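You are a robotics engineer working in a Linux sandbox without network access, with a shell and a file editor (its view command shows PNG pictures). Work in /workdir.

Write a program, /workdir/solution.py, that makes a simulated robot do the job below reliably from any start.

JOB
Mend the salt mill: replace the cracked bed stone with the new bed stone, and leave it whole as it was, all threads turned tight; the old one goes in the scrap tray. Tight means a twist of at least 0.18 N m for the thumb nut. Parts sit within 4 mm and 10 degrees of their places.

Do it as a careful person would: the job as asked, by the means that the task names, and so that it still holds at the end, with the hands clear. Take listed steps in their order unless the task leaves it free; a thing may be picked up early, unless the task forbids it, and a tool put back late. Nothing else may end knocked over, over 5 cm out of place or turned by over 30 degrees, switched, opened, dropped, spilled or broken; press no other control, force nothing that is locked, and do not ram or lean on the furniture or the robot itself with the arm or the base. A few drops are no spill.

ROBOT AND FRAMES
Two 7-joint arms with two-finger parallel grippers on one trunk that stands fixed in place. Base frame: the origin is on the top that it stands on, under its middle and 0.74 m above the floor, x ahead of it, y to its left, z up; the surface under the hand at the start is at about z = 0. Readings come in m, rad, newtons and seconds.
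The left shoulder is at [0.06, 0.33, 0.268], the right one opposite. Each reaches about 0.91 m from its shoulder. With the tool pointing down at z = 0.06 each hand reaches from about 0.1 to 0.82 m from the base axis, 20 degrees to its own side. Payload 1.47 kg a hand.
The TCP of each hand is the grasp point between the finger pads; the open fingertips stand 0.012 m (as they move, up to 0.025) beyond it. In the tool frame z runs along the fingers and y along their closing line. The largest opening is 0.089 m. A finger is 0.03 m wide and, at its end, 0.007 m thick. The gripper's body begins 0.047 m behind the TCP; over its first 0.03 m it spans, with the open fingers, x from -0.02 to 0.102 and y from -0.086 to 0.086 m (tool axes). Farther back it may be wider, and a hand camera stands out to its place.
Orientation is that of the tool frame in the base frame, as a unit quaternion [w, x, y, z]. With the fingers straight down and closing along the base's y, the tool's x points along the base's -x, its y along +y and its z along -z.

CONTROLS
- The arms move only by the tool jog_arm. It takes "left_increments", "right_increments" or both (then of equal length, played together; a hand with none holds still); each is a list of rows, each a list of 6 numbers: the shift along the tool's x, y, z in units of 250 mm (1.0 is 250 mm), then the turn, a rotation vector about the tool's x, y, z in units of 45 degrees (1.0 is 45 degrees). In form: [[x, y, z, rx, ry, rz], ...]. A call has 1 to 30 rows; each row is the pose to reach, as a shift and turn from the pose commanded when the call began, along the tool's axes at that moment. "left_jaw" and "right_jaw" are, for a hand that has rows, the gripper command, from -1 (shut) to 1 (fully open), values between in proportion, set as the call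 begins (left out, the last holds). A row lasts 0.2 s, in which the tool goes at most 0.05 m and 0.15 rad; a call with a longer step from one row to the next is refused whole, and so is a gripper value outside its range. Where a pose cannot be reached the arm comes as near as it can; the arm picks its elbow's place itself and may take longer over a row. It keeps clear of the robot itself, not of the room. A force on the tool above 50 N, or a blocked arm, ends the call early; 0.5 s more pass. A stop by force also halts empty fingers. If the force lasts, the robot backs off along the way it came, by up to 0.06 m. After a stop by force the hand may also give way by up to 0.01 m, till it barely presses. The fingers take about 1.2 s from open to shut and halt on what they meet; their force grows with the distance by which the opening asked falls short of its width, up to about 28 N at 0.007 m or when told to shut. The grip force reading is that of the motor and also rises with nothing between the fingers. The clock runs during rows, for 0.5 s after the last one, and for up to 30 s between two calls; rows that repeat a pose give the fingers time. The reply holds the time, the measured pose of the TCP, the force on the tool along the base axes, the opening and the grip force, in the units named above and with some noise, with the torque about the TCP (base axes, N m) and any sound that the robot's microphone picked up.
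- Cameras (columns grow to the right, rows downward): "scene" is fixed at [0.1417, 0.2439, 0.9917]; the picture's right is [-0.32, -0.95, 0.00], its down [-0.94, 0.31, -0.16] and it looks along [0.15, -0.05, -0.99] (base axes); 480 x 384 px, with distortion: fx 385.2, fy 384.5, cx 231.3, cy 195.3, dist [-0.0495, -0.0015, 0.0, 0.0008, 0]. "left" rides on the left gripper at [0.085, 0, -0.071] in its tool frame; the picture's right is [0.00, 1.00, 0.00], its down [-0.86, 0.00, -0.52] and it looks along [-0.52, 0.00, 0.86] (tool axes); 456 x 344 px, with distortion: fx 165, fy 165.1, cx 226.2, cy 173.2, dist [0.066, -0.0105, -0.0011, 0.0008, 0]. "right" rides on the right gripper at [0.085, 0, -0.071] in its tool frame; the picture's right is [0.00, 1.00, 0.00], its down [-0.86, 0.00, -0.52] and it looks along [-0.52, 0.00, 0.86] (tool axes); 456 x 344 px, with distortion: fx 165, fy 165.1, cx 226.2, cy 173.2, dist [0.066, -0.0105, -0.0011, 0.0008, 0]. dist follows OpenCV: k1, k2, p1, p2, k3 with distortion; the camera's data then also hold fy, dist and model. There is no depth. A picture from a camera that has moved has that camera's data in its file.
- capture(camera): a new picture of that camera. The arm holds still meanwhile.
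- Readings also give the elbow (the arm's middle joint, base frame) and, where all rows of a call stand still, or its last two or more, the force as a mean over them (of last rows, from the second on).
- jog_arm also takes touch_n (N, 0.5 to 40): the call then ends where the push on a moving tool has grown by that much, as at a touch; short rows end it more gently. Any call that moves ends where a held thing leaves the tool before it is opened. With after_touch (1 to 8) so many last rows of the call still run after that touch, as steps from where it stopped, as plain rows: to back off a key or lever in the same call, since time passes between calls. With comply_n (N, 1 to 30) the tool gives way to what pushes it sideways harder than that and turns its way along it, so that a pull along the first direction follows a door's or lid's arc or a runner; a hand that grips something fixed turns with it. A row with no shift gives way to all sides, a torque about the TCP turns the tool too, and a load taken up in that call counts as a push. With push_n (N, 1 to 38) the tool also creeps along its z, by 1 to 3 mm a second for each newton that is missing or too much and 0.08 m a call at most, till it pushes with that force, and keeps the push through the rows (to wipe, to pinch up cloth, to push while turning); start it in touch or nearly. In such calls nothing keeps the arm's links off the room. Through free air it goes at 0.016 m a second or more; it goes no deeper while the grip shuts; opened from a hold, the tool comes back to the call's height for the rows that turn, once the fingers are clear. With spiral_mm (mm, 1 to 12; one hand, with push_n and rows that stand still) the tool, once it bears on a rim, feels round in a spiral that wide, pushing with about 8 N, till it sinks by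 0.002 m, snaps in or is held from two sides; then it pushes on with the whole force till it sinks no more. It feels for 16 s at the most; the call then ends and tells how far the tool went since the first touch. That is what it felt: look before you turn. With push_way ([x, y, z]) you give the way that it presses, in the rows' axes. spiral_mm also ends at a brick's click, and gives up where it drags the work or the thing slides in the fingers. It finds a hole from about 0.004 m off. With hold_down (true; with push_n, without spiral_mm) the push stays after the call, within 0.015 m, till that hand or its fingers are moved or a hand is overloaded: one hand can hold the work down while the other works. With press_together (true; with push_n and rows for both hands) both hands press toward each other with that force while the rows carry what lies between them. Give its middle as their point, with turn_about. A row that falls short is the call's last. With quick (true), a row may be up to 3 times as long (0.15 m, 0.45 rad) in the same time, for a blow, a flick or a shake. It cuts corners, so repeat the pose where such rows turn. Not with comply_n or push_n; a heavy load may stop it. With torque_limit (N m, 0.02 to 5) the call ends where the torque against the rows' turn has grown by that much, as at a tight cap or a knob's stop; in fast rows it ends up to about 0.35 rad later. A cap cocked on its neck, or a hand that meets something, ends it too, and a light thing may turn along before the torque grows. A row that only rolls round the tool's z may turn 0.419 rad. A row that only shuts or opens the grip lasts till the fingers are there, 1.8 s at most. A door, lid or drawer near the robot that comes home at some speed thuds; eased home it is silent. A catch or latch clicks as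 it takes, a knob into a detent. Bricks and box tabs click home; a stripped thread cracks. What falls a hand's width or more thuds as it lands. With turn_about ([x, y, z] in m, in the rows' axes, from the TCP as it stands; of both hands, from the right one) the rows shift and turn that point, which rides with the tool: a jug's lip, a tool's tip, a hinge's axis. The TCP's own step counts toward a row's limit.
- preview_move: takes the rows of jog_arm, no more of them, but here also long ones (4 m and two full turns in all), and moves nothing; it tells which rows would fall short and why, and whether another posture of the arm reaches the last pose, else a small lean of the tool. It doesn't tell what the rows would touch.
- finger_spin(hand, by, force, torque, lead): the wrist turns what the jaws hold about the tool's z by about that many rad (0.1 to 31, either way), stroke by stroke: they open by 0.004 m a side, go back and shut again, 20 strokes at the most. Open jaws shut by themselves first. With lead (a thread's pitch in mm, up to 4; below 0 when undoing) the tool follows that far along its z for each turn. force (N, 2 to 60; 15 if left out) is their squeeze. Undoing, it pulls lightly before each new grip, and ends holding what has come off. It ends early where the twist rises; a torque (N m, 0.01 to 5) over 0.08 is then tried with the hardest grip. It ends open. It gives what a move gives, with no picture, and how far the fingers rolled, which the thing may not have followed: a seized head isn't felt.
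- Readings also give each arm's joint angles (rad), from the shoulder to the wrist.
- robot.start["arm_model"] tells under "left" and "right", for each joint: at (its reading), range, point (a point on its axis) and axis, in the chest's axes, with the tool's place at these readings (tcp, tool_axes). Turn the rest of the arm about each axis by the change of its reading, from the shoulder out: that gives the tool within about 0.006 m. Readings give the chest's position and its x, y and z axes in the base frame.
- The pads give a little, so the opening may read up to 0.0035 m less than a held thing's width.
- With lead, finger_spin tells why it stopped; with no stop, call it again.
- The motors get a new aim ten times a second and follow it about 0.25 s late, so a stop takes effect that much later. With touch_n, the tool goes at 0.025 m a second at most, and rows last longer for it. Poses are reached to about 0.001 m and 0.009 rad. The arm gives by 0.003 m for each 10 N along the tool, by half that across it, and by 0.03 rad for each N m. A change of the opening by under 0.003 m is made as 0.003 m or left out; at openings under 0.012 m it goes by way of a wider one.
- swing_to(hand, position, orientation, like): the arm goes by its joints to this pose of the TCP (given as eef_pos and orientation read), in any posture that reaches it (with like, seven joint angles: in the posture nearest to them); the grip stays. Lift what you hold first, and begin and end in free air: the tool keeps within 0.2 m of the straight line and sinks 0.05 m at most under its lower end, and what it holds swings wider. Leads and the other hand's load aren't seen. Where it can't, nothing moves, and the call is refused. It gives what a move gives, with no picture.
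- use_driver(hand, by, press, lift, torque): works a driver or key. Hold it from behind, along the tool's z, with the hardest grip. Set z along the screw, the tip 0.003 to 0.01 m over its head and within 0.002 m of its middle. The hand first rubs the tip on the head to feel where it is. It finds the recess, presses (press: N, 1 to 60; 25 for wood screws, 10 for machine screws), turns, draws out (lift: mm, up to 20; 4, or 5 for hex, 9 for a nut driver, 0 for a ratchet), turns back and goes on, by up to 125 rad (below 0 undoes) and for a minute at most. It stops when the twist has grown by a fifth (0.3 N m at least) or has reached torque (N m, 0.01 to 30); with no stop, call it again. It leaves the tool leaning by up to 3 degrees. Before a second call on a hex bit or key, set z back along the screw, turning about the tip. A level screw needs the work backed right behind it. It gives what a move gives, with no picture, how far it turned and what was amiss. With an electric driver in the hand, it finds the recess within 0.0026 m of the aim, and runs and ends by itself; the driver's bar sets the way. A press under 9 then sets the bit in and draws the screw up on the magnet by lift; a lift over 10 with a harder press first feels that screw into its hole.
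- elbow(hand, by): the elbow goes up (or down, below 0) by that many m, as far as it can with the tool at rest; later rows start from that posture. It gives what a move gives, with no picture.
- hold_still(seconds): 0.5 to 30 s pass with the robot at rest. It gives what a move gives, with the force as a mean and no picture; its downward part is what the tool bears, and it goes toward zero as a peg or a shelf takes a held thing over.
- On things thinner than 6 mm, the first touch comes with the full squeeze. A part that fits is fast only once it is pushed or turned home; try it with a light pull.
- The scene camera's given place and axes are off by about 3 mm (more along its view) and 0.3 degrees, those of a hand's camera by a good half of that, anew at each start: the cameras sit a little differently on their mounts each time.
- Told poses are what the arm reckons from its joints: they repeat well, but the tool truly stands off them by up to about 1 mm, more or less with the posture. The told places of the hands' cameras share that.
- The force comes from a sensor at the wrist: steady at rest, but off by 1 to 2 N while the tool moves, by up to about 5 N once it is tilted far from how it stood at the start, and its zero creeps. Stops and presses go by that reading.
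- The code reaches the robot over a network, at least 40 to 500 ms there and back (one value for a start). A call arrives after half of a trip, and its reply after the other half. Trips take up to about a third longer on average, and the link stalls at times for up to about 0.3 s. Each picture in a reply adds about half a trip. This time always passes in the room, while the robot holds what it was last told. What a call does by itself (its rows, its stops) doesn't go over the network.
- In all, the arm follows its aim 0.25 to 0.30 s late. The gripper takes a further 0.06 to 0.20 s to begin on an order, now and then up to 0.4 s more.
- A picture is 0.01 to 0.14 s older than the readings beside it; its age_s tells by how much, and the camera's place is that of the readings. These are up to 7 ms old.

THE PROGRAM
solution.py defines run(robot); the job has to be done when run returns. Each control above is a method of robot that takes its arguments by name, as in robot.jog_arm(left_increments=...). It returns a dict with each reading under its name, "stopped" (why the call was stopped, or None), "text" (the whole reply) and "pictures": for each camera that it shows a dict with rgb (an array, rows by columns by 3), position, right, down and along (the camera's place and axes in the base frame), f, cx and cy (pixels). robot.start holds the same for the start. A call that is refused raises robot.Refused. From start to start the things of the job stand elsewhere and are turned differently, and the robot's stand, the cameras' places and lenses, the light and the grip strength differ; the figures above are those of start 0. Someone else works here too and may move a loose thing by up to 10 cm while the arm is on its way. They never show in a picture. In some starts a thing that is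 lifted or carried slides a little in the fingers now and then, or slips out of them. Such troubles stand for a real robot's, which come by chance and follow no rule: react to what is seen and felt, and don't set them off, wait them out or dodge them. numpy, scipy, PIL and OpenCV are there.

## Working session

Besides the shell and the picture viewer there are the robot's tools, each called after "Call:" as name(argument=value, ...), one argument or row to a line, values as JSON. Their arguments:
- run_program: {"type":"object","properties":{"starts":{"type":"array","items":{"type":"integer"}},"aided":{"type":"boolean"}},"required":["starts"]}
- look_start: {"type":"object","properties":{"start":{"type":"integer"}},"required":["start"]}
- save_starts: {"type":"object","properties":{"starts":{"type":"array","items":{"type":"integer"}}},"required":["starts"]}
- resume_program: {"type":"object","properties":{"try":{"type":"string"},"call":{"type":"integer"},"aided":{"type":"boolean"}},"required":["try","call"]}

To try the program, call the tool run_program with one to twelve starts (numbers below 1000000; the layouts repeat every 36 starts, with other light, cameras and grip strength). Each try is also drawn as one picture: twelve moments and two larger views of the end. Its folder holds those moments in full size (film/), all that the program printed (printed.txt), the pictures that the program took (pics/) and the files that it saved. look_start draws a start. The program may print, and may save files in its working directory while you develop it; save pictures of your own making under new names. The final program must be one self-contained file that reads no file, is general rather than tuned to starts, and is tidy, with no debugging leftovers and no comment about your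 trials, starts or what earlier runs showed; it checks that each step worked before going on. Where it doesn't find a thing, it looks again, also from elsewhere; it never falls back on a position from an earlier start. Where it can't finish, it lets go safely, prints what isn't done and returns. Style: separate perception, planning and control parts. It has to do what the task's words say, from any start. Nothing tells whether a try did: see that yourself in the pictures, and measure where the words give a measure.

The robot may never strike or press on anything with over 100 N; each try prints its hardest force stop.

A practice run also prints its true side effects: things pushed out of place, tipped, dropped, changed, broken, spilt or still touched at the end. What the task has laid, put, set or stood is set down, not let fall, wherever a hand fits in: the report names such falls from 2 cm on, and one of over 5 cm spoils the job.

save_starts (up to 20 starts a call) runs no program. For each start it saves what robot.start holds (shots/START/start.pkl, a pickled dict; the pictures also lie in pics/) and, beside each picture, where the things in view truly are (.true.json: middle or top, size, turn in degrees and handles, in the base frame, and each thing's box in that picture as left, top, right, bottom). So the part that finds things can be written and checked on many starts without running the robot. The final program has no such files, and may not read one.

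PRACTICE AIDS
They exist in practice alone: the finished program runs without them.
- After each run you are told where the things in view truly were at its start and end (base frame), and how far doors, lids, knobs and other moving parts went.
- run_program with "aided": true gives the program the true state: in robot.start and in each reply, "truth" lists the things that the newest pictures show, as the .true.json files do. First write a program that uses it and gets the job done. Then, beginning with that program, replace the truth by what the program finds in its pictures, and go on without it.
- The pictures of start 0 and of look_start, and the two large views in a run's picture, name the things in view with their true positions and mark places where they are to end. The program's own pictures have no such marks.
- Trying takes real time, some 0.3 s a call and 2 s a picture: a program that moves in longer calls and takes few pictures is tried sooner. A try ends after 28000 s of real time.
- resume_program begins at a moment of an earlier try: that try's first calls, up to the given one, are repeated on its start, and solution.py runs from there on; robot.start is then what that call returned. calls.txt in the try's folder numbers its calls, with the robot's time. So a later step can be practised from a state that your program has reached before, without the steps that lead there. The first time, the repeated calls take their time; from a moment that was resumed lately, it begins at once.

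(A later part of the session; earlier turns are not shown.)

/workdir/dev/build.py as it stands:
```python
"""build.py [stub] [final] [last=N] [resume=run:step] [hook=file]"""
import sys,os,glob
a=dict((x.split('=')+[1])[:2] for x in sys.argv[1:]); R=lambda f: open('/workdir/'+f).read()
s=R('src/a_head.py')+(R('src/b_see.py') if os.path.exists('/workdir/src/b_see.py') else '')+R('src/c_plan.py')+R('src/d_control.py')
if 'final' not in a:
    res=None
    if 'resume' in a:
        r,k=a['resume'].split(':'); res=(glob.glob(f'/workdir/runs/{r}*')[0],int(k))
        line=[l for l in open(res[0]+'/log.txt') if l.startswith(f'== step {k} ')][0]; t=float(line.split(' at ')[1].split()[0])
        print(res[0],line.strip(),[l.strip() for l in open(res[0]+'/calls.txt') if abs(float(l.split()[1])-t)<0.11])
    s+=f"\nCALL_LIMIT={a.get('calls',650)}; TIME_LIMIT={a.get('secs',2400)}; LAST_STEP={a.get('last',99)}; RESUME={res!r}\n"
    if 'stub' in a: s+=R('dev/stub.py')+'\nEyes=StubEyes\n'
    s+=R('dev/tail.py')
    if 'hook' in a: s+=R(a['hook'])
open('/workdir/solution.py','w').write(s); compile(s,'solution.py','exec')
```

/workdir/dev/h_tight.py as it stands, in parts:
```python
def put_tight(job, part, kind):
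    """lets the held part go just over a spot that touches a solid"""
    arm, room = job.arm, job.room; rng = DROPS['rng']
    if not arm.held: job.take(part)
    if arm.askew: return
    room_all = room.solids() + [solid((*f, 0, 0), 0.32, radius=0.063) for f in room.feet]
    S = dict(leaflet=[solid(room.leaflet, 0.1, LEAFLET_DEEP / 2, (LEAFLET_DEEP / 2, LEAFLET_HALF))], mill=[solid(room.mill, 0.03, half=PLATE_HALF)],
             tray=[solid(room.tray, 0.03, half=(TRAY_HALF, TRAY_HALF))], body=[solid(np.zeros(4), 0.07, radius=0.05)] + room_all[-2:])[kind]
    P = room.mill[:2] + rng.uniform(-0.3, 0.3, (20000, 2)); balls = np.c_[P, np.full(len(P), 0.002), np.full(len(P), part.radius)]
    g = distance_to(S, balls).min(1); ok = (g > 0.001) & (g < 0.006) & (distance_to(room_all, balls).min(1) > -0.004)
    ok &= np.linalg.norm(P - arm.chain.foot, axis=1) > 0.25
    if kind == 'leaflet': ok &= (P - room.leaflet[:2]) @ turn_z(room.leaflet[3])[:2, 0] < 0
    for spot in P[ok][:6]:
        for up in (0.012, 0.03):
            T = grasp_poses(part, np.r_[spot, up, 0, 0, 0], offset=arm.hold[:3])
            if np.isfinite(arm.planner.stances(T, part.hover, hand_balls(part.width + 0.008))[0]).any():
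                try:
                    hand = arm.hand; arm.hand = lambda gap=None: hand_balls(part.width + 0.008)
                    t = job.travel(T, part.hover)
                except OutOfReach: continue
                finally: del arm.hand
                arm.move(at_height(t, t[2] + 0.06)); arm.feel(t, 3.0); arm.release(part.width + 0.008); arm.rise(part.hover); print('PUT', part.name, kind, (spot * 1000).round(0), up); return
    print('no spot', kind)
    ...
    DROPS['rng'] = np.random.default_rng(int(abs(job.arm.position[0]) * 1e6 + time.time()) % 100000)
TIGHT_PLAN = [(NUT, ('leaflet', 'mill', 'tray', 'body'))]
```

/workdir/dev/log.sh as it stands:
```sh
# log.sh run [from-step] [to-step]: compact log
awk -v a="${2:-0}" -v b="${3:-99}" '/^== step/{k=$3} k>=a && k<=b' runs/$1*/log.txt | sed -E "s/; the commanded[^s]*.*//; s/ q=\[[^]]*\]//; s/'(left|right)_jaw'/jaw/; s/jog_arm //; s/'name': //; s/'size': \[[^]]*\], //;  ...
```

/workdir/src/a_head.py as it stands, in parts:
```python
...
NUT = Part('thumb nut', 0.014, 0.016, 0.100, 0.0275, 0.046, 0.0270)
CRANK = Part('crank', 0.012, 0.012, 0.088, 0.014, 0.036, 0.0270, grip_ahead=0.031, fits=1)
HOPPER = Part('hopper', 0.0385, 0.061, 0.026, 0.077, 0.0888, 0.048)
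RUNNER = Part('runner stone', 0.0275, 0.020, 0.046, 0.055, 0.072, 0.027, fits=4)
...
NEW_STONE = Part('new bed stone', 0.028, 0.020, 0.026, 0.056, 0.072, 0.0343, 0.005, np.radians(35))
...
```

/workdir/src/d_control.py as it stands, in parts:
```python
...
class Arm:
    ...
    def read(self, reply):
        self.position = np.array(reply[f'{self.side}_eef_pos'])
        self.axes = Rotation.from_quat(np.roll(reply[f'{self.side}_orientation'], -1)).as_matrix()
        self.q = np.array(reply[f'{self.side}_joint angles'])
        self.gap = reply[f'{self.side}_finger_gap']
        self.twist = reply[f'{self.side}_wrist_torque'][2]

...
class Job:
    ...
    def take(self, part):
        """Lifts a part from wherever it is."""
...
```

Call:
run_program(
  starts=[22,31,12,28,34,29],
  aided=true,
)

```text
start 22: the program ran to its end; ended at 357 s after 207 calls; force stops 0; side effects: none; picture: runs/059_start22/film.png
truly, at the start (base frame, m): new bed stone middle [0.185, 0.162, 0.01], turned 106.0 degrees; runner stone middle [0.34, 0.25, 0.056], turned -90.0 degrees; wooden hopper middle [0.34, 0.25, 0.057], turned -90.0 degrees; mill crank middle [0.34, 0.215, 0.106], turned -90.0 degrees; thumb nut middle [0.34, 0.25, 0.108], turned -90.0 degrees; scrap top [0.341, -0.197, 0.004], turned -70.0 degrees; leaflet middle [0.538, 0.232, 0.133], turned -87.0 degrees; salt crock middle [0.62, 0.52, 0.059], turned -90.0 degrees; scrap tray middle [0.341, -0.197, 0.01], turned -70.0 degrees
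truly, at the end (base frame, m): new bed stone middle [0.185, 0.162, 0.01], turned 106.0 degrees; runner stone middle [0.34, 0.25, 0.056], turned -90.0 degrees; wooden hopper middle [0.34, 0.25, 0.057], turned -90.0 degrees; mill crank middle [0.34, 0.215, 0.105], turned -89.0 degrees; thumb nut middle [0.361, 0.486, 0.008], turned 60.0 degrees; scrap top [0.341, -0.197, 0.004], turned -70.0 degrees; salt crock middle [0.62, 0.52, 0.059], turned -90.0 degrees; leaflet middle [0.538, 0.232, 0.133], turned -87.0 degrees
[put thumb nut  167] PUT thumb nut leaflet [433. 135.] 0.03
[put thumb nut  252] PUT thumb nut mill [413. 335.] 0.012
[put thumb nut  326] no spot tray
[put thumb nut  348] no spot body
[get thumb nut  357] DONE at 357.4 s, real 496 s, cpu 81 s, calls 207

start 31: the program ran to its end; ended at 396 s after 233 calls; force stops 0; side effects: none; picture: runs/059_start31/film.png
truly, at the start (base frame, m): new bed stone middle [0.042, 0.098, 0.01], turned -64.0 degrees; runner stone middle [0.11, -0.1, 0.056], turned 90.0 degrees; wooden hopper middle [0.11, -0.1, 0.057], turned 90.0 degrees; mill crank middle [0.11, -0.065, 0.106], turned 90.0 degrees; thumb nut middle [0.11, -0.1, 0.108], turned 90.0 degrees; scrap top [0.231, 0.107, 0.004], turned 88.0 degrees; scrap tray middle [0.231, 0.107, 0.01], turned 88.0 degrees
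truly, at the end (base frame, m): new bed stone middle [0.042, 0.098, 0.01], turned -64.0 degrees; runner stone middle [0.11, -0.1, 0.056], turned 90.0 degrees; wooden hopper middle [0.11, -0.1, 0.057], turned 90.0 degrees; mill crank middle [0.11, -0.065, 0.105], turned 91.0 degrees; thumb nut middle [0.275, -0.057, 0.008], turned 45.0 degrees; scrap top [0.231, 0.107, 0.004], turned 88.0 degrees; scrap tray middle [0.231, 0.107, 0.01], turned 88.0 degrees; leaflet middle [-0.16, 0.005, 0.133], turned 90.0 degrees
[put thumb nut  158] PUT thumb nut leaflet [ -53. -169.] 0.03
[put thumb nut  258] PUT thumb nut mill [ 187. -155.] 0.012
[put thumb nut  330] PUT thumb nut tray [151.  42.] 0.012
[put thumb nut  385] no spot body
[get thumb nut  396] DONE at 395.8 s, real 531 s, cpu 72 s, calls 233

start 12: the program ran to its end; ended at 437 s after 259 calls; force stops 0; side effects: none; picture: runs/059_start12/film.png
truly, at the start (base frame, m): new bed stone middle [0.155, 0.083, 0.01], turned -120.0 degrees; runner stone middle [0.24, 0.25, 0.056], turned -90.0 degrees; wooden hopper middle [0.24, 0.25, 0.057], turned -90.0 degrees; mill crank middle [0.24, 0.215, 0.106], turned -90.0 degrees; thumb nut middle [0.24, 0.25, 0.108], turned -90.0 degrees; scrap top [0.146, -0.042, 0.004], turned -173.0 degrees; leaflet middle [0.521, 0.098, 0.133], turned -85.0 degrees; salt crock middle [0.52, 0.52, 0.059], turned -90.0 degrees
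truly, at the end (base frame, m): new bed stone middle [0.155, 0.083, 0.01], turned -120.0 degrees; runner stone middle [0.24, 0.25, 0.056], turned -90.0 degrees; wooden hopper middle [0.24, 0.25, 0.057], turned -90.0 degrees; mill crank middle [0.24, 0.215, 0.105], turned -89.0 degrees; thumb nut middle [0.332, 0.09, 0.008], turned 38.0 degrees; scrap top [0.146, -0.042, 0.004], turned -173.0 degrees; leaflet middle [0.521, 0.098, 0.133], turned -85.0 degrees; scrap tray middle [0.146, -0.042, 0.01], turned -173.0 degrees; salt crock middle [0.52, 0.52, 0.059], turned -90.0 degrees
[put thumb nut  150] PUT thumb nut leaflet [412.  35.] 0.03
[put thumb nut  277] PUT thumb nut mill [251. 341.] 0.012
[put thumb nut  360] PUT thumb nut tray [193.  41.] 0.03
[put thumb nut  427] no spot body
[get thumb nut  437] DONE at 437.4 s, real 580 s, cpu 93 s, calls 259

start 28: the program ran to its end; ended at 320 s after 201 calls; force stops 0; side effects: none; picture: runs/059_start28/film.png
truly, at the start (base frame, m): new bed stone middle [0.144, -0.171, 0.01], turned 101.0 degrees; runner stone middle [0.134, 0.064, 0.056], turned -45.0 degrees; wooden hopper middle [0.134, 0.064, 0.057], turned -45.0 degrees; mill crank middle [0.159, 0.039, 0.106], turned -45.0 degrees; thumb nut middle [0.134, 0.064, 0.108], turned -45.0 degrees; scrap top [0.35, -0.155, 0.004], turned 164.0 degrees; leaflet middle [0.504, 0.092, 0.133], turned -45.0 degrees; scrap tray middle [0.35, -0.155, 0.01], turned 164.0 degrees
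truly, at the end (base frame, m): new bed stone middle [0.144, -0.171, 0.01], turned 101.0 degrees; runner stone middle [0.134, 0.064, 0.056], turned -45.0 degrees; wooden hopper middle [0.134, 0.064, 0.057], turned -45.0 degrees; mill crank middle [0.159, 0.039, 0.105], turned -44.0 degrees; thumb nut middle [0.31, 0.011, 0.008], turned 79.0 degrees; scrap top [0.35, -0.155, 0.004], turned 164.0 degrees; leaflet middle [0.504, 0.092, 0.133], turned -45.0 degrees; scrap tray middle [0.35, -0.155, 0.01], turned 164.0 degrees
[put thumb nut  153] PUT thumb nut leaflet [433.   6.] 0.03
[put thumb nut  221] PUT thumb nut mill [ 51. 114.] 0.012
[put thumb nut  270] PUT thumb nut tray [ 430. -101.] 0.012
[put thumb nut  310] no spot body
[get thumb nut  320] DONE at 319.9 s, real 435 s, cpu 70 s, calls 201

start 34: the program ran to its end; ended at 480 s after 279 calls; force stops 0; side effects: none; picture: runs/059_start34/film.png
truly, at the start (base frame, m): new bed stone middle [0.233, 0.002, 0.01], turned -61.0 degrees; runner stone middle [0.417, 0.219, 0.056], turned -135.0 degrees; wooden hopper middle [0.417, 0.219, 0.057], turned -135.0 degrees; mill crank middle [0.393, 0.195, 0.106], turned -135.0 degrees; thumb nut middle [0.417, 0.219, 0.108], turned -135.0 degrees; scrap top [0.13, 0.136, 0.004], turned 63.0 degrees; leaflet middle [0.549, 0.04, 0.133], turned -123.0 degrees
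truly, at the end (base frame, m): new bed stone middle [0.233, 0.002, 0.01], turned -61.0 degrees; runner stone middle [0.417, 0.219, 0.056], turned -135.0 degrees; wooden hopper middle [0.417, 0.219, 0.057], turned -135.0 degrees; mill crank middle [0.392, 0.194, 0.105], turned -134.0 degrees; thumb nut middle [0.522, 0.347, 0.008], turned -159.0 degrees; scrap top [0.13, 0.136, 0.004], turned 63.0 degrees; leaflet middle [0.549, 0.04, 0.133], turned -123.0 degrees; salt crock middle [0.806, 0.212, 0.059], turned -135.0 degrees
[put thumb nut  165] PUT thumb nut leaflet [413.  34.] 0.03
[put thumb nut  272] PUT thumb nut mill [516. 251.] 0.012
[put thumb nut  357] PUT thumb nut tray [181.  64.] 0.03
[put thumb nut  469] no spot body
[get thumb nut  480] DONE at 479.7 s, real 654 s, cpu 88 s, calls 279

start 29: the program ran to its end; ended at 446 s after 242 calls; force stops 0; side effects: none; picture: runs/059_start29/film.png
truly, at the start (base frame, m): new bed stone middle [0.35, 0.244, 0.01], turned 71.0 degrees; runner stone middle [0.24, 0.25, 0.056], turned -90.0 degrees; wooden hopper middle [0.24, 0.25, 0.057], turned -90.0 degrees; mill crank middle [0.24, 0.215, 0.106], turned -90.0 degrees; thumb nut middle [0.24, 0.25, 0.108], turned -90.0 degrees; scrap top [0.155, 0.079, 0.004], turned -81.0 degrees; leaflet middle [0.527, -0.02, 0.133], turned -91.0 degrees; scrap tray middle [0.155, 0.079, 0.01], turned -81.0 degrees; salt crock middle [0.52, 0.52, 0.059], turned -90.0 degrees
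truly, at the end (base frame, m): new bed stone middle [0.35, 0.244, 0.01], turned 71.0 degrees; wooden hopper middle [0.24, 0.25, 0.057], turned -90.0 degrees; mill crank middle [0.24, 0.215, 0.105], turned -89.0 degrees; thumb nut middle [0.332, 0.091, 0.008], turned 74.0 degrees; scrap top [0.155, 0.079, 0.004], turned -81.0 degrees; leaflet middle [0.527, -0.02, 0.133], turned -91.0 degrees; scrap tray middle [0.155, 0.079, 0.01], turned -81.0 degrees
[put thumb nut  183] PUT thumb nut leaflet [414. 124.] 0.03
[put thumb nut  294] PUT thumb nut mill [241. 343.] 0.012
[put thumb nut  385] PUT thumb nut tray [ 90. 155.] 0.012
[put thumb nut  434] no spot body
[get thumb nut  446] DONE at 445.7 s, real 607 s, cpu 95 s, calls 242
```

```bash
cd /workdir && grep -c Mishap runs/059*/log.txt; grep -l "leant\|hardest press" runs/059*/log.txt; grep -c push_n runs/059*/log.txt; sh dev/log.sh 059_start34 3 7 | grep -v preview | grep "==\|find\|jaw': -1\|PUT" | cut -c1-170 | head -70
```

```text
runs/059_start12/log.txt:0
runs/059_start22/log.txt:0
runs/059_start28/log.txt:0
runs/059_start29/log.txt:0
runs/059_start31/log.txt:0
runs/059_start34/log.txt:0
runs/059_start12/log.txt:1
runs/059_start22/log.txt:1
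runs/059_start28/log.txt:0
runs/059_start29/log.txt:1
runs/059_start31/log.txt:1
runs/059_start34/log.txt:1
== step 3 get thumb nut leaflet at 165.2 s, real 257 s, cpu 41 s, calls 75
      find_fallen thumb nut -> [421.4, 29.7, 4.4, 242.8, 0.0, 39.0] ev 0.82 1.9s
      find_fallen thumb nut -> [398.9, 20.8, 0.0, -117.2, 0.0, 0.0] ev 0.82 1.7s
      find_fallen thumb nut -> [398.2, 20.4, 0.0, -117.2, 0.0, 0.0] ev 0.86 2.3s
      find_fallen thumb nut -> [522.7, 346.7, 0.0, 2.7, 0.0, 0.0] ev 0.80 1.9s
      find_fallen thumb nut -> [523.0, 347.7, 0.0, 2.7, 0.0, 0.0] ev 0.85 1.9s
      find_held thumb nut -> [522.9, 347.5, 139.7, 2.7, 0.0, 0.0] ev 0.89 0.1s
== step 4 put thumb nut mill at 250.4 s, real 351 s, cpu 55 s, calls 125
      find thumb nut -> [523.1, 347.3, 0.0, 2.9, 0.0, 0.0] ev 0.80 0.1s
      find thumb nut -> [522.9, 347.7, 0.0, 2.9, 0.0, 0.0] ev 0.84 0.1s
PUT thumb nut mill [516. 251.] 0.012
== step 5 get thumb nut mill at 271.8 s, real 376 s, cpu 56 s, calls 143
      find_fallen thumb nut -> [517.4, 260.3, 4.4, 342.8, 0.0, 39.0] ev 0.80 1.7s
      find_fallen thumb nut -> [514.4, 251.5, 0.0, -17.2, 0.0, 0.0] ev 0.87 2.2s
      find_fallen thumb nut -> [514.8, 252.1, 0.0, -17.2, 0.0, 0.0] ev 0.84 2.1s
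      find_fallen thumb nut -> [487.8, 383.1, 0.0, 42.6, 0.0, 0.0] ev 0.81 2.1s
      find_fallen thumb nut -> [487.6, 383.5, 0.0, 42.6, 0.0, 0.0] ev 0.85 1.9s
      find_held thumb nut -> [486.1, 384.5, 139.7, 42.6, 0.0, 0.0] ev 0.84 0.1s
== step 6 put thumb nut tray at 331.7 s, real 453 s, cpu 69 s, calls 183
      find thumb nut -> [486.6, 383.8, 0.0, 42.6, 0.0, 0.0] ev 0.80 0.1s
      find thumb nut -> [486.7, 383.9, 0.0, 42.6, 0.0, 0.0] ev 0.84 0.1s
PUT thumb nut tray [181.  64.] 0.03
== step 7 get thumb nut tray at 356.7 s, real 485 s, cpu 70 s, calls 201
      find_fallen thumb nut -> [185.3, 73.7, 13.8, 159.6, 0.0, 90.0] ev 0.78 1.6s
      find_fallen thumb nut -> [185.9, 74.4, 13.8, 164.9, 0.0, 90.0] ev 0.78 1.8s
      find_fallen thumb nut -> [186.3, 73.6, 13.8, -22.7, 0.0, -90.0] ev 0.83 1.9s
      find_fallen thumb nut -> [425.9, 411.4, 13.7, 157.9, -0.1, -90.0] ev 0.77 2.0s
      find_fallen thumb nut -> [426.5, 411.7, 13.8, 336.0, 0.0, 90.0] ev 0.84 2.1s
      find_fallen thumb nut -> [573.4, 360.1, 0.0, -23.8, 0.0, 0.0] ev 0.80 1.9s
      find_fallen thumb nut -> [573.8, 360.6, 0.0, -23.8, 0.0, 0.0] ev 0.87 1.8s
      find_held thumb nut -> [523.3, 346.6, 139.2, 36.3, 0.0, 0.0] ev 0.89 0.1s
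```

```bash
cd /workdir && python3 - <<'E'
s=open('dev/h_tight.py').read()
s=s.replace("    if not arm.held: job.take(part)\n","    if kind == 'aside': return\n    if not arm.held: job.take(part)\n")
s=s[:s.index('TIGHT_PLAN = [')]+"TIGHT_PLAN = [(NEW_STONE, ('mill',)), (NUT, ('aside',)), (CRANK, ('leaflet', 'mill')), (HOPPER, ('mill',)), (RUNNER, ('leaflet', 'tray'))]\n"
open('dev/h_tight.py','w').write(s)
E
python3 dev/build.py hook=dev/h_tight.py calls=800 secs=2400
```

```text
(no output)
```

Call:
run_program(
  starts=[58,67,48,70],
  aided=true,
)

```text
start 58: the program ran to its end; ended at 488 s after 279 calls; force stops 0; side effects: none; picture: runs/060_start58/film.png
truly, at the start (base frame, m): new bed stone middle [0.185, 0.162, 0.01], turned 106.0 degrees; runner stone middle [0.34, 0.25, 0.056], turned -90.0 degrees; wooden hopper middle [0.34, 0.25, 0.057], turned -90.0 degrees; mill crank middle [0.34, 0.215, 0.106], turned -90.0 degrees; thumb nut middle [0.34, 0.25, 0.108], turned -90.0 degrees; scrap top [0.341, -0.197, 0.004], turned -70.0 degrees; leaflet middle [0.538, 0.232, 0.133], turned -87.0 degrees; salt crock middle [0.62, 0.52, 0.059], turned -90.0 degrees
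truly, at the end (base frame, m): runner stone middle [0.481, -0.091, 0.01], turned 39.0 degrees; wooden hopper middle [0.349, -0.018, 0.031], turned -104.0 degrees; mill crank middle [0.195, -0.02, 0.018], turned 121.0 degrees; thumb nut middle [0.29, 0.077, 0.008], turned 144.0 degrees; cracked bed stone middle [0.34, 0.25, 0.036], turned -90.0 degrees; scrap top [0.341, -0.197, 0.004], turned -70.0 degrees; scrap tray middle [0.341, -0.197, 0.01], turned -70.0 degrees; herb crock middle [0.62, -0.32, 0.059], turned -90.0 degrees; leaflet middle [0.538, 0.232, 0.133], turned -87.0 degrees
[put new bed st 75] PUT new bed stone mill [403. 356.] 0.012
[put crank leaf 240] no spot leaflet
[put crank mill 277] PUT crank mill [352. 342.] 0.012
[put hopper mil 369] PUT hopper mill [404. 133.] 0.012
[put runner sto 432] PUT runner stone leaflet [416. 132.] 0.012
[put runner sto 478] no spot tray
[get runner sto 488] DONE at 487.7 s, real 586 s, cpu 89 s, calls 279

start 67: the program ran to its end; ended at 753 s after 476 calls; force stops 0; side effects: none; picture: runs/060_start67/film.png
truly, at the start (base frame, m): new bed stone middle [0.042, 0.098, 0.01], turned -64.0 degrees; wooden hopper middle [0.11, -0.1, 0.057], turned 90.0 degrees; mill crank middle [0.11, -0.065, 0.106], turned 90.0 degrees; thumb nut middle [0.11, -0.1, 0.108], turned 90.0 degrees; scrap top [0.231, 0.107, 0.004], turned 88.0 degrees; scrap tray middle [0.231, 0.107, 0.01], turned 88.0 degrees
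truly, at the end (base frame, m): new bed stone middle [0.284, -0.068, 0.01], turned -126.0 degrees; runner stone middle [0.261, -0.223, 0.01], turned 118.0 degrees; wooden hopper middle [0.429, -0.09, 0.031], turned -145.0 degrees; mill crank middle [0.417, 0.053, 0.018], turned -61.0 degrees; thumb nut middle [0.369, -0.187, 0.008], turned 106.0 degrees; cracked bed stone middle [0.11, -0.1, 0.036], turned 90.0 degrees; scrap top [0.231, 0.107, 0.004], turned 88.0 degrees; scrap tray middle [0.231, 0.107, 0.01], turned 88.0 degrees
[put new bed st 78] Mishap: the new bed stone left the fingers.
[put new bed st 137] PUT new bed stone mill [  23. -188.] 0.03
[get new bed st 188] Mishap: the arm fell short of a pose.
[get new bed st 193] Mishap: the arm fell short of a pose.
[put crank leaf 408] no spot leaflet
[put crank mill 445] PUT crank mill [ 106. -190.] 0.012
[put hopper mil 586] PUT hopper mill [ 162. -215.] 0.012
[put runner sto 646] PUT runner stone leaflet [ -33. -203.] 0.012
[put runner sto 709] PUT runner stone tray [141.  74.] 0.012
[get runner sto 753] DONE at 753.2 s, real 872 s, cpu 156 s, calls 476

start 48: the program ran to its end; ended at 564 s after 329 calls; force stops 0; side effects: none; picture: runs/060_start48/film.png
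truly, at the start (base frame, m): new bed stone middle [0.155, 0.083, 0.01], turned -120.0 degrees; runner stone middle [0.24, 0.25, 0.056], turned -90.0 degrees; wooden hopper middle [0.24, 0.25, 0.057], turned -90.0 degrees; mill crank middle [0.24, 0.215, 0.106], turned -90.0 degrees; thumb nut middle [0.24, 0.25, 0.108], turned -90.0 degrees; scrap top [0.146, -0.042, 0.004], turned -173.0 degrees; leaflet middle [0.521, 0.098, 0.133], turned -85.0 degrees; salt crock middle [0.52, 0.52, 0.059], turned -90.0 degrees; herb crock middle [0.52, -0.32, 0.059], turned -90.0 degrees
truly, at the end (base frame, m): new bed stone middle [0.297, 0.066, 0.01], turned -124.0 degrees; runner stone middle [0.357, 0.162, 0.01], turned -106.0 degrees; wooden hopper middle [0.104, 0.114, 0.031], turned -137.0 degrees; mill crank middle [0.38, -0.233, 0.018], turned -177.0 degrees; thumb nut middle [0.357, -0.065, 0.008], turned -62.0 degrees; cracked bed stone middle [0.24, 0.25, 0.036], turned -90.0 degrees; scrap top [0.146, -0.042, 0.004], turned -173.0 degrees; leaflet middle [0.521, 0.098, 0.133], turned -85.0 degrees; scrap tray middle [0.146, -0.042, 0.01], turned -173.0 degrees; salt crock middle [0.52, 0.52, 0.059], turned -90.0 degrees
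[put new bed st 84] PUT new bed stone mill [284. 144.] 0.012
[put crank leaf 253] no spot leaflet
[put crank mill 289] PUT crank mill [171. 161.] 0.012
[put hopper mil 398] PUT hopper mill [327. 146.] 0.012
[put runner sto 459] PUT runner stone leaflet [395. 109.] 0.012
[put runner sto 528] PUT runner stone tray [240. -39.] 0.012
[get runner sto 564] DONE at 563.7 s, real 656 s, cpu 112 s, calls 329

start 70: the program ran to its end; ended at 603 s after 303 calls; force stops 0; side effects: none; picture: runs/060_start70/film.png
truly, at the start (base frame, m): new bed stone middle [0.233, 0.002, 0.01], turned -61.0 degrees; runner stone middle [0.417, 0.219, 0.056], turned -135.0 degrees; wooden hopper middle [0.417, 0.219, 0.057], turned -135.0 degrees; mill crank middle [0.393, 0.195, 0.106], turned -135.0 degrees; thumb nut middle [0.417, 0.219, 0.108], turned -135.0 degrees; scrap top [0.13, 0.136, 0.004], turned 63.0 degrees; leaflet middle [0.549, 0.04, 0.133], turned -123.0 degrees; scrap tray middle [0.13, 0.136, 0.01], turned 63.0 degrees
truly, at the end (base frame, m): new bed stone middle [0.474, 0.407, 0.01], turned -161.0 degrees; runner stone middle [0.353, 0.502, 0.01], turned 160.0 degrees; wooden hopper middle [0.246, -0.049, 0.031], turned 90.0 degrees; mill crank middle [0.294, 0.059, 0.018], turned 165.0 degrees; thumb nut middle [0.617, 0.36, 0.008], turned -28.0 degrees; cracked bed stone middle [0.417, 0.219, 0.036], turned -135.0 degrees; scrap top [0.13, 0.136, 0.004], turned 63.0 degrees
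[put new bed st 110] PUT new bed stone mill [292. 218.] 0.012
[put crank leaf 277] no spot leaflet
[put crank mill 306] no spot mill
[put hopper mil 347] PUT hopper mill [295. 179.] 0.012
[put runner sto 418] PUT runner stone leaflet [379.   5.] 0.012
[put runner sto 483] Mishap: the runner stone left the fingers.
[put runner sto 529] PUT runner stone tray [235. 137.] 0.012
[get runner sto 558] Mishap: the runner stone left the fingers.
[get runner sto 602] DONE at 602.5 s, real 689 s, cpu 104 s, calls 303
```

```bash
cd /workdir && grep -l "leant\|hardest press" runs/060*/log.txt; cp -r src /tmp/src_v9; python3 dev/build.py calls=900 secs=3000 && grep -c put_tight solution.py
```

```text
0
```

Call:
run_program(
  starts=[1010,1011,1012,1013,1014,1015,1016,1017,1018,1019,1020,1021],
  aided=false,
)

```text
start 1010: the program ran to its end; ended at 511 s after 303 calls; force stops 0; side effects: none; picture: runs/061_start1010/film.png
truly, at the start (base frame, m): new bed stone middle [0.325, 0.189, 0.01], turned 166.0 degrees; runner stone middle [0.34, 0.35, 0.056], turned -90.0 degrees; wooden hopper middle [0.34, 0.35, 0.057], turned -90.0 degrees; mill crank middle [0.34, 0.315, 0.106], turned -90.0 degrees; thumb nut middle [0.34, 0.35, 0.108], turned -90.0 degrees; scrap top [0.225, 0.016, 0.004], turned -83.0 degrees; salt crock middle [0.62, 0.62, 0.059], turned -90.0 degrees; scrap tray middle [0.225, 0.016, 0.01], turned -83.0 degrees; leaflet middle [0.58, 0.2, 0.133], turned -104.0 degrees
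truly, at the end (base frame, m): runner stone middle [0.341, 0.35, 0.056], turned -90.0 degrees; wooden hopper middle [0.34, 0.35, 0.057], turned -90.0 degrees; mill crank middle [0.34, 0.315, 0.105], turned -90.0 degrees; thumb nut middle [0.34, 0.35, 0.107], turned 32.0 degrees; cracked bed stone middle [0.223, 0.016, 0.014], turned -9.0 degrees; scrap top [0.225, 0.016, 0.004], turned -83.0 degrees; leaflet middle [0.58, 0.2, 0.133], turned -104.0 degrees; salt crock middle [0.62, 0.62, 0.059], turned -90.0 degrees
[take the crank 165] Mishap: the crank left the fingers.
[take the hand  511] DONE at 511.1 s, real 742 s, cpu 65 s, calls 303

start 1011: the program ran to its end; ended at 597 s after 294 calls; force stops 0; side effects: none; picture: runs/061_start1011/film.png
truly, at the start (base frame, m): new bed stone middle [0.161, 0.079, 0.01], turned -58.0 degrees; runner stone middle [0.24, 0.25, 0.056], turned -90.0 degrees; wooden hopper middle [0.24, 0.25, 0.057], turned -90.0 degrees; mill crank middle [0.24, 0.215, 0.106], turned -90.0 degrees; thumb nut middle [0.24, 0.25, 0.108], turned -90.0 degrees; scrap top [0.222, -0.104, 0.004], turned -91.0 degrees; leaflet middle [0.535, 0.201, 0.133], turned -88.0 degrees; scrap tray middle [0.222, -0.104, 0.01], turned -91.0 degrees; salt crock middle [0.52, 0.52, 0.059], turned -90.0 degrees
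truly, at the end (base frame, m): new bed stone middle [0.24, 0.251, 0.036], turned -97.0 degrees; runner stone middle [0.239, 0.249, 0.056], turned -90.0 degrees; wooden hopper middle [0.239, 0.25, 0.057], turned -90.0 degrees; mill crank middle [0.24, 0.215, 0.105], turned -90.0 degrees; thumb nut middle [0.24, 0.25, 0.107], turned 46.0 degrees; cracked bed stone middle [0.222, -0.104, 0.014], turned -90.0 degrees; scrap top [0.222, -0.104, 0.004], turned -91.0 degrees; scrap tray middle [0.222, -0.104, 0.01], turned -91.0 degrees; leaflet middle [0.535, 0.201, 0.133], turned -88.0 degrees; salt crock middle [0.52, 0.52, 0.059], turned -90.0 degrees
[take the hand  597] DONE at 597.3 s, real 799 s, cpu 58 s, calls 294

start 1012: the program ran to its end; ended at 511 s after 290 calls; force stops 0; side effects: none; picture: runs/061_start1012/film.png
truly, at the start (base frame, m): new bed stone middle [0.266, 0.203, 0.01], turned -80.0 degrees; runner stone middle [0.24, 0.35, 0.056], turned -90.0 degrees; wooden hopper middle [0.24, 0.35, 0.057], turned -90.0 degrees; mill crank middle [0.24, 0.315, 0.106], turned -90.0 degrees; thumb nut middle [0.24, 0.35, 0.108], turned -90.0 degrees; scrap top [0.198, -0.1, 0.004], turned -61.0 degrees; leaflet middle [0.5, 0.202, 0.133], turned -79.0 degrees; scrap tray middle [0.198, -0.1, 0.01], turned -61.0 degrees; herb crock middle [0.52, -0.22, 0.059], turned -90.0 degrees
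truly, at the end (base frame, m): new bed stone middle [0.24, 0.35, 0.036], turned -56.0 degrees; wooden hopper middle [0.239, 0.351, 0.057], turned -90.0 degrees; mill crank middle [0.24, 0.315, 0.105], turned -90.0 degrees; thumb nut middle [0.24, 0.35, 0.107], turned 55.0 degrees; cracked bed stone middle [0.194, -0.097, 0.014], turned -75.0 degrees; scrap top [0.198, -0.1, 0.004], turned -61.0 degrees; scrap tray middle [0.198, -0.1, 0.01], turned -61.0 degrees; leaflet middle [0.5, 0.202, 0.133], turned -79.0 degrees
[take the hand  511] DONE at 511.4 s, real 752 s, cpu 54 s, calls 290

start 1013: the program ran to its end; ended at 573 s after 283 calls; force stops 0; side effects: none; picture: runs/061_start1013/film.png
truly, at the start (base frame, m): new bed stone middle [0.192, 0.111, 0.01], turned 15.0 degrees; runner stone middle [0.34, 0.25, 0.056], turned -90.0 degrees; wooden hopper middle [0.34, 0.25, 0.057], turned -90.0 degrees; mill crank middle [0.34, 0.215, 0.106], turned -90.0 degrees; thumb nut middle [0.34, 0.25, 0.108], turned -90.0 degrees; scrap top [0.334, -0.03, 0.004], turned -97.0 degrees; leaflet middle [0.581, 0.049, 0.133], turned -103.0 degrees; scrap tray middle [0.334, -0.03, 0.01], turned -97.0 degrees
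truly, at the end (base frame, m): runner stone middle [0.34, 0.25, 0.056], turned -88.0 degrees; wooden hopper middle [0.34, 0.25, 0.057], turned -90.0 degrees; mill crank middle [0.34, 0.215, 0.105], turned -90.0 degrees; thumb nut middle [0.34, 0.25, 0.107], turned -56.0 degrees; cracked bed stone middle [0.333, -0.03, 0.014], turned -97.0 degrees; scrap top [0.334, -0.03, 0.004], turned -97.0 degrees; leaflet middle [0.581, 0.049, 0.133], turned -103.0 degrees; scrap tray middle [0.334, -0.03, 0.01], turned -97.0 degrees
[take the hand  573] DONE at 573.2 s, real 800 s, cpu 52 s, calls 283

start 1014: the program ran to its end; ended at 552 s after 285 calls; force stops 0; side effects: none; picture: runs/061_start1014/film.png
truly, at the start (base frame, m): new bed stone middle [0.239, 0.147, 0.01], turned 146.0 degrees; runner stone middle [0.34, 0.25, 0.056], turned -90.0 degrees; wooden hopper middle [0.34, 0.25, 0.057], turned -90.0 degrees; mill crank middle [0.34, 0.215, 0.106], turned -90.0 degrees; thumb nut middle [0.34, 0.25, 0.108], turned -90.0 degrees; scrap top [0.421, -0.146, 0.004], turned -117.0 degrees; salt crock middle [0.62, 0.52, 0.059], turned -90.0 degrees; leaflet middle [0.604, 0.213, 0.133], turned -97.0 degrees; scrap tray middle [0.421, -0.146, 0.01], turned -117.0 degrees
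truly, at the end (base frame, m): runner stone middle [0.339, 0.249, 0.056], turned -90.0 degrees; wooden hopper middle [0.34, 0.25, 0.057], turned -89.0 degrees; mill crank middle [0.34, 0.215, 0.105], turned -90.0 degrees; thumb nut middle [0.34, 0.25, 0.107], turned 37.0 degrees; cracked bed stone middle [0.421, -0.147, 0.014], turned -71.0 degrees; scrap top [0.421, -0.146, 0.004], turned -117.0 degrees; leaflet middle [0.604, 0.213, 0.133], turned -97.0 degrees
[take the hand  552] DONE at 552.2 s, real 785 s, cpu 53 s, calls 285

start 1015: the program ran to its end; ended at 481 s after 290 calls; force stops 0; side effects: none; picture: runs/061_start1015/film.png
truly, at the start (base frame, m): new bed stone middle [0.178, -0.047, 0.01], turned -81.0 degrees; runner stone middle [0.29, 0.25, 0.056], turned -90.0 degrees; wooden hopper middle [0.29, 0.25, 0.057], turned -90.0 degrees; mill crank middle [0.29, 0.215, 0.106], turned -90.0 degrees; thumb nut middle [0.29, 0.25, 0.108], turned -90.0 degrees; scrap top [0.314, -0.053, 0.004], turned -95.0 degrees; leaflet middle [0.549, -0.008, 0.133], turned -104.0 degrees; salt crock middle [0.57, 0.52, 0.059], turned -90.0 degrees; scrap tray middle [0.314, -0.053, 0.01], turned -95.0 degrees
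truly, at the end (base frame, m): runner stone middle [0.29, 0.25, 0.056], turned -89.0 degrees; wooden hopper middle [0.291, 0.249, 0.057], turned -90.0 degrees; mill crank middle [0.29, 0.215, 0.105], turned -90.0 degrees; thumb nut middle [0.29, 0.25, 0.107], turned 75.0 degrees; cracked bed stone middle [0.313, -0.052, 0.014], turned -96.0 degrees; scrap top [0.314, -0.053, 0.004], turned -95.0 degrees; scrap tray middle [0.314, -0.053, 0.01], turned -95.0 degrees; leaflet middle [0.549, -0.008, 0.133], turned -104.0 degrees
[take the hand  481] DONE at 481.2 s, real 721 s, cpu 52 s, calls 290

start 1016: the program ran to its end; ended at 526 s after 286 calls; force stops 0; side effects: none; picture: runs/061_start1016/film.png
truly, at the start (base frame, m): new bed stone middle [0.164, 0.149, 0.01], turned 104.0 degrees; runner stone middle [0.417, 0.219, 0.056], turned -135.0 degrees; wooden hopper middle [0.417, 0.219, 0.057], turned -135.0 degrees; mill crank middle [0.393, 0.195, 0.106], turned -135.0 degrees; thumb nut middle [0.417, 0.219, 0.108], turned -135.0 degrees; scrap top [0.316, 0.115, 0.004], turned 137.0 degrees; leaflet middle [0.547, -0.026, 0.133], turned -149.0 degrees; scrap tray middle [0.316, 0.115, 0.01], turned 137.0 degrees
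truly, at the end (base frame, m): runner stone middle [0.417, 0.219, 0.056], turned -135.0 degrees; wooden hopper middle [0.417, 0.219, 0.057], turned -135.0 degrees; mill crank middle [0.392, 0.195, 0.105], turned -135.0 degrees; thumb nut middle [0.417, 0.219, 0.107], turned 21.0 degrees; cracked bed stone middle [0.318, 0.113, 0.014], turned -119.0 degrees; scrap top [0.316, 0.115, 0.004], turned 137.0 degrees; scrap tray middle [0.316, 0.115, 0.01], turned 137.0 degrees; leaflet middle [0.547, -0.026, 0.133], turned -149.0 degrees
[take the hand  526] DONE at 526.2 s, real 741 s, cpu 50 s, calls 286

start 1017: the program ran to its end; ended at 518 s after 287 calls; force stops 0; side effects: none; picture: runs/061_start1017/film.png
truly, at the start (base frame, m): new bed stone middle [0.321, 0.2, 0.01], turned -67.0 degrees; runner stone middle [0.34, 0.35, 0.056], turned -90.0 degrees; wooden hopper middle [0.34, 0.35, 0.057], turned -90.0 degrees; mill crank middle [0.34, 0.315, 0.106], turned -90.0 degrees; thumb nut middle [0.34, 0.35, 0.108], turned -90.0 degrees; scrap top [0.247, -0.016, 0.004], turned -101.0 degrees; scrap tray middle [0.247, -0.016, 0.01], turned -101.0 degrees; leaflet middle [0.513, 0.309, 0.133], turned -95.0 degrees
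truly, at the end (base frame, m): runner stone middle [0.341, 0.349, 0.056], turned -90.0 degrees; wooden hopper middle [0.341, 0.349, 0.057], turned -89.0 degrees; mill crank middle [0.34, 0.315, 0.105], turned -90.0 degrees; thumb nut middle [0.34, 0.35, 0.107], turned 95.0 degrees; cracked bed stone middle [0.248, -0.015, 0.014], turned -175.0 degrees; scrap top [0.247, -0.016, 0.004], turned -101.0 degrees; leaflet middle [0.513, 0.309, 0.133], turned -95.0 degrees; salt crock middle [0.62, 0.62, 0.059], turned -90.0 degrees
[take the hand  517] DONE at 517.4 s, real 763 s, cpu 58 s, calls 287

start 1018: the program ran to its end; ended at 540 s after 286 calls; force stops 0; side effects: none; picture: runs/061_start1018/film.png
truly, at the start (base frame, m): new bed stone middle [0.178, 0.114, 0.01], turned -85.0 degrees; runner stone middle [0.417, 0.219, 0.056], turned -135.0 degrees; wooden hopper middle [0.417, 0.219, 0.057], turned -135.0 degrees; mill crank middle [0.393, 0.195, 0.106], turned -135.0 degrees; thumb nut middle [0.417, 0.219, 0.108], turned -135.0 degrees; scrap top [0.315, 0.043, 0.004], turned 156.0 degrees; leaflet middle [0.559, -0.036, 0.133], turned -141.0 degrees; scrap tray middle [0.315, 0.043, 0.01], turned 156.0 degrees
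truly, at the end (base frame, m): runner stone middle [0.417, 0.219, 0.056], turned -134.0 degrees; wooden hopper middle [0.418, 0.219, 0.057], turned -131.0 degrees; mill crank middle [0.393, 0.195, 0.105], turned -135.0 degrees; thumb nut middle [0.417, 0.219, 0.107], turned 48.0 degrees; cracked bed stone middle [0.315, 0.044, 0.014], turned -173.0 degrees; scrap top [0.315, 0.043, 0.004], turned 156.0 degrees; scrap tray middle [0.315, 0.043, 0.01], turned 156.0 degrees; leaflet middle [0.559, -0.036, 0.133], turned -141.0 degrees
[take the hand  540] DONE at 539.6 s, real 764 s, cpu 51 s, calls 286

start 1019: the program ran to its end; ended at 573 s after 304 calls; force stops 0; side effects: none; picture: runs/061_start1019/film.png
truly, at the start (base frame, m): new bed stone middle [0.168, -0.262, 0.01], turned 1.0 degrees; runner stone middle [0.134, 0.064, 0.056], turned -45.0 degrees; wooden hopper middle [0.134, 0.064, 0.057], turned -45.0 degrees; mill crank middle [0.159, 0.039, 0.106], turned -45.0 degrees; thumb nut middle [0.134, 0.064, 0.108], turned -45.0 degrees; scrap top [0.266, -0.096, 0.004], turned 27.0 degrees; leaflet middle [0.463, 0.109, 0.133], turned -40.0 degrees; herb crock middle [0.735, -0.141, 0.059], turned -45.0 degrees; scrap tray middle [0.266, -0.096, 0.01], turned 27.0 degrees
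truly, at the end (base frame, m): new bed stone middle [0.134, 0.063, 0.036], turned 13.0 degrees; runner stone middle [0.134, 0.064, 0.056], turned -45.0 degrees; wooden hopper middle [0.135, 0.064, 0.057], turned -45.0 degrees; mill crank middle [0.159, 0.039, 0.105], turned -45.0 degrees; thumb nut middle [0.134, 0.064, 0.107], turned 110.0 degrees; cracked bed stone middle [0.266, -0.097, 0.014], turned -63.0 degrees; scrap top [0.266, -0.096, 0.004], turned 27.0 degrees; scrap tray middle [0.266, -0.096, 0.01], turned 27.0 degrees; leaflet middle [0.463, 0.109, 0.133], turned -40.0 degrees
[take the hand  573] DONE at 573.3 s, real 774 s, cpu 60 s, calls 304

start 1020: the program ran to its end; ended at 466 s after 280 calls; force stops 0; side effects: none; picture: runs/061_start1020/film.png
truly, at the start (base frame, m): new bed stone middle [0.155, 0.083, 0.01], turned -120.0 degrees; runner stone middle [0.24, 0.25, 0.056], turned -90.0 degrees; wooden hopper middle [0.24, 0.25, 0.057], turned -90.0 degrees; mill crank middle [0.24, 0.215, 0.106], turned -90.0 degrees; thumb nut middle [0.24, 0.25, 0.108], turned -90.0 degrees; scrap top [0.146, -0.042, 0.004], turned -173.0 degrees; leaflet middle [0.521, 0.098, 0.133], turned -85.0 degrees; salt crock middle [0.52, 0.52, 0.059], turned -90.0 degrees; scrap tray middle [0.146, -0.042, 0.01], turned -173.0 degrees
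truly, at the end (base frame, m): runner stone middle [0.24, 0.25, 0.056], turned -91.0 degrees; wooden hopper middle [0.241, 0.25, 0.057], turned -90.0 degrees; mill crank middle [0.24, 0.215, 0.105], turned -90.0 degrees; thumb nut middle [0.24, 0.25, 0.107], turned 67.0 degrees; cracked bed stone middle [0.146, -0.042, 0.014], turned -53.0 degrees; scrap top [0.146, -0.042, 0.004], turned -173.0 degrees; scrap tray middle [0.146, -0.042, 0.01], turned -173.0 degrees; salt crock middle [0.52, 0.52, 0.059], turned -90.0 degrees; leaflet middle [0.521, 0.098, 0.133], turned -85.0 degrees
[take the hand  466] DONE at 465.6 s, real 705 s, cpu 56 s, calls 280

start 1021: the program ran to its end; ended at 495 s after 288 calls; force stops 0; side effects: none; picture: runs/061_start1021/film.png
truly, at the start (base frame, m): new bed stone middle [0.255, 0.176, 0.01], turned -27.0 degrees; runner stone middle [0.29, 0.3, 0.056], turned -90.0 degrees; wooden hopper middle [0.29, 0.3, 0.057], turned -90.0 degrees; mill crank middle [0.29, 0.265, 0.106], turned -90.0 degrees; thumb nut middle [0.29, 0.3, 0.108], turned -90.0 degrees; scrap top [0.191, -0.038, 0.004], turned -103.0 degrees; leaflet middle [0.514, 0.137, 0.133], turned -94.0 degrees; salt crock middle [0.57, 0.57, 0.059], turned -90.0 degrees; scrap tray middle [0.191, -0.038, 0.01], turned -103.0 degrees
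truly, at the end (base frame, m): new bed stone middle [0.29, 0.301, 0.036], turned -12.0 degrees; runner stone middle [0.29, 0.299, 0.056], turned -89.0 degrees; wooden hopper middle [0.289, 0.3, 0.057], turned -90.0 degrees; mill crank middle [0.29, 0.265, 0.105], turned -90.0 degrees; thumb nut middle [0.29, 0.3, 0.107], turned 138.0 degrees; cracked bed stone middle [0.19, -0.038, 0.014], turned -58.0 degrees; scrap top [0.191, -0.038, 0.004], turned -103.0 degrees; scrap tray middle [0.191, -0.038, 0.01], turned -103.0 degrees; leaflet middle [0.514, 0.137, 0.133], turned -94.0 degrees
[take the hand  495] DONE at 495.1 s, real 745 s, cpu 54 s, calls 288
```

```bash
cd /workdir && grep -l "leant\|hardest press" runs/061*/log.txt; for r in runs/061*; do echo -n "$r: "; sh dev/log.sh ${r#runs/} 11 11 | grep -v preview | grep -o "Tz=[-0-9.]*" | tail -7 | tr '\n' ' '; echo; done; ls runs/061_start1010 | grep -v "view\|snap"; cat runs/061_start1010/printed.txt
```

```text
runs/061_start1010: Tz=0.01 Tz=0.01 Tz=0.01 Tz=0.02 Tz=0.28 Tz=0.01 Tz=0.0 
runs/061_start1011: Tz=0.17 Tz=0.08 Tz=0.23 Tz=0.25 Tz=0.29 Tz=0.01 Tz=0.0 
runs/061_start1012: Tz=0.0 Tz=0.14 Tz=0.08 Tz=0.15 Tz=0.23 Tz=-0.01 Tz=-0.01 
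runs/061_start1013: Tz=-0.02 Tz=0.14 Tz=0.06 Tz=0.18 Tz=0.27 Tz=-0.01 Tz=-0.02 
runs/061_start1014: Tz=-0.01 Tz=-0.01 Tz=-0.01 Tz=-0.01 Tz=0.42 Tz=-0.01 Tz=-0.01 
runs/061_start1015: Tz=0.16 Tz=0.13 Tz=0.08 Tz=0.21 Tz=0.36 Tz=-0.01 Tz=0.01 
runs/061_start1016: Tz=-0.02 Tz=-0.01 Tz=0.12 Tz=0.06 Tz=0.23 Tz=-0.01 Tz=-0.02 
runs/061_start1017: Tz=0.0 Tz=0.02 Tz=0.02 Tz=0.02 Tz=0.37 Tz=0.01 Tz=0.02 
runs/061_start1018: Tz=0.01 Tz=0.01 Tz=0.02 Tz=0.04 Tz=0.44 Tz=0.01 Tz=0.02 
runs/061_start1019: Tz=0.22 Tz=0.17 Tz=0.1 Tz=0.2 Tz=0.39 Tz=0.01 Tz=0.01 
runs/061_start1020: Tz=0.01 Tz=-0.01 Tz=-0.01 Tz=-0.01 Tz=0.23 Tz=-0.01 Tz=0.0 
runs/061_start1021: Tz=0.0 Tz=0.0 Tz=-0.01 Tz=0.01 Tz=0.36 Tz=0.01 Tz=-0.01 
calls.txt
film
film.png
log.txt
pics
printed.txt
solution.py
start.pkl
[take the crank 165] Mishap: the crank left the fingers.
[take the hand  511] DONE at 511.1 s, real 742 s, cpu 65 s, calls 303
```

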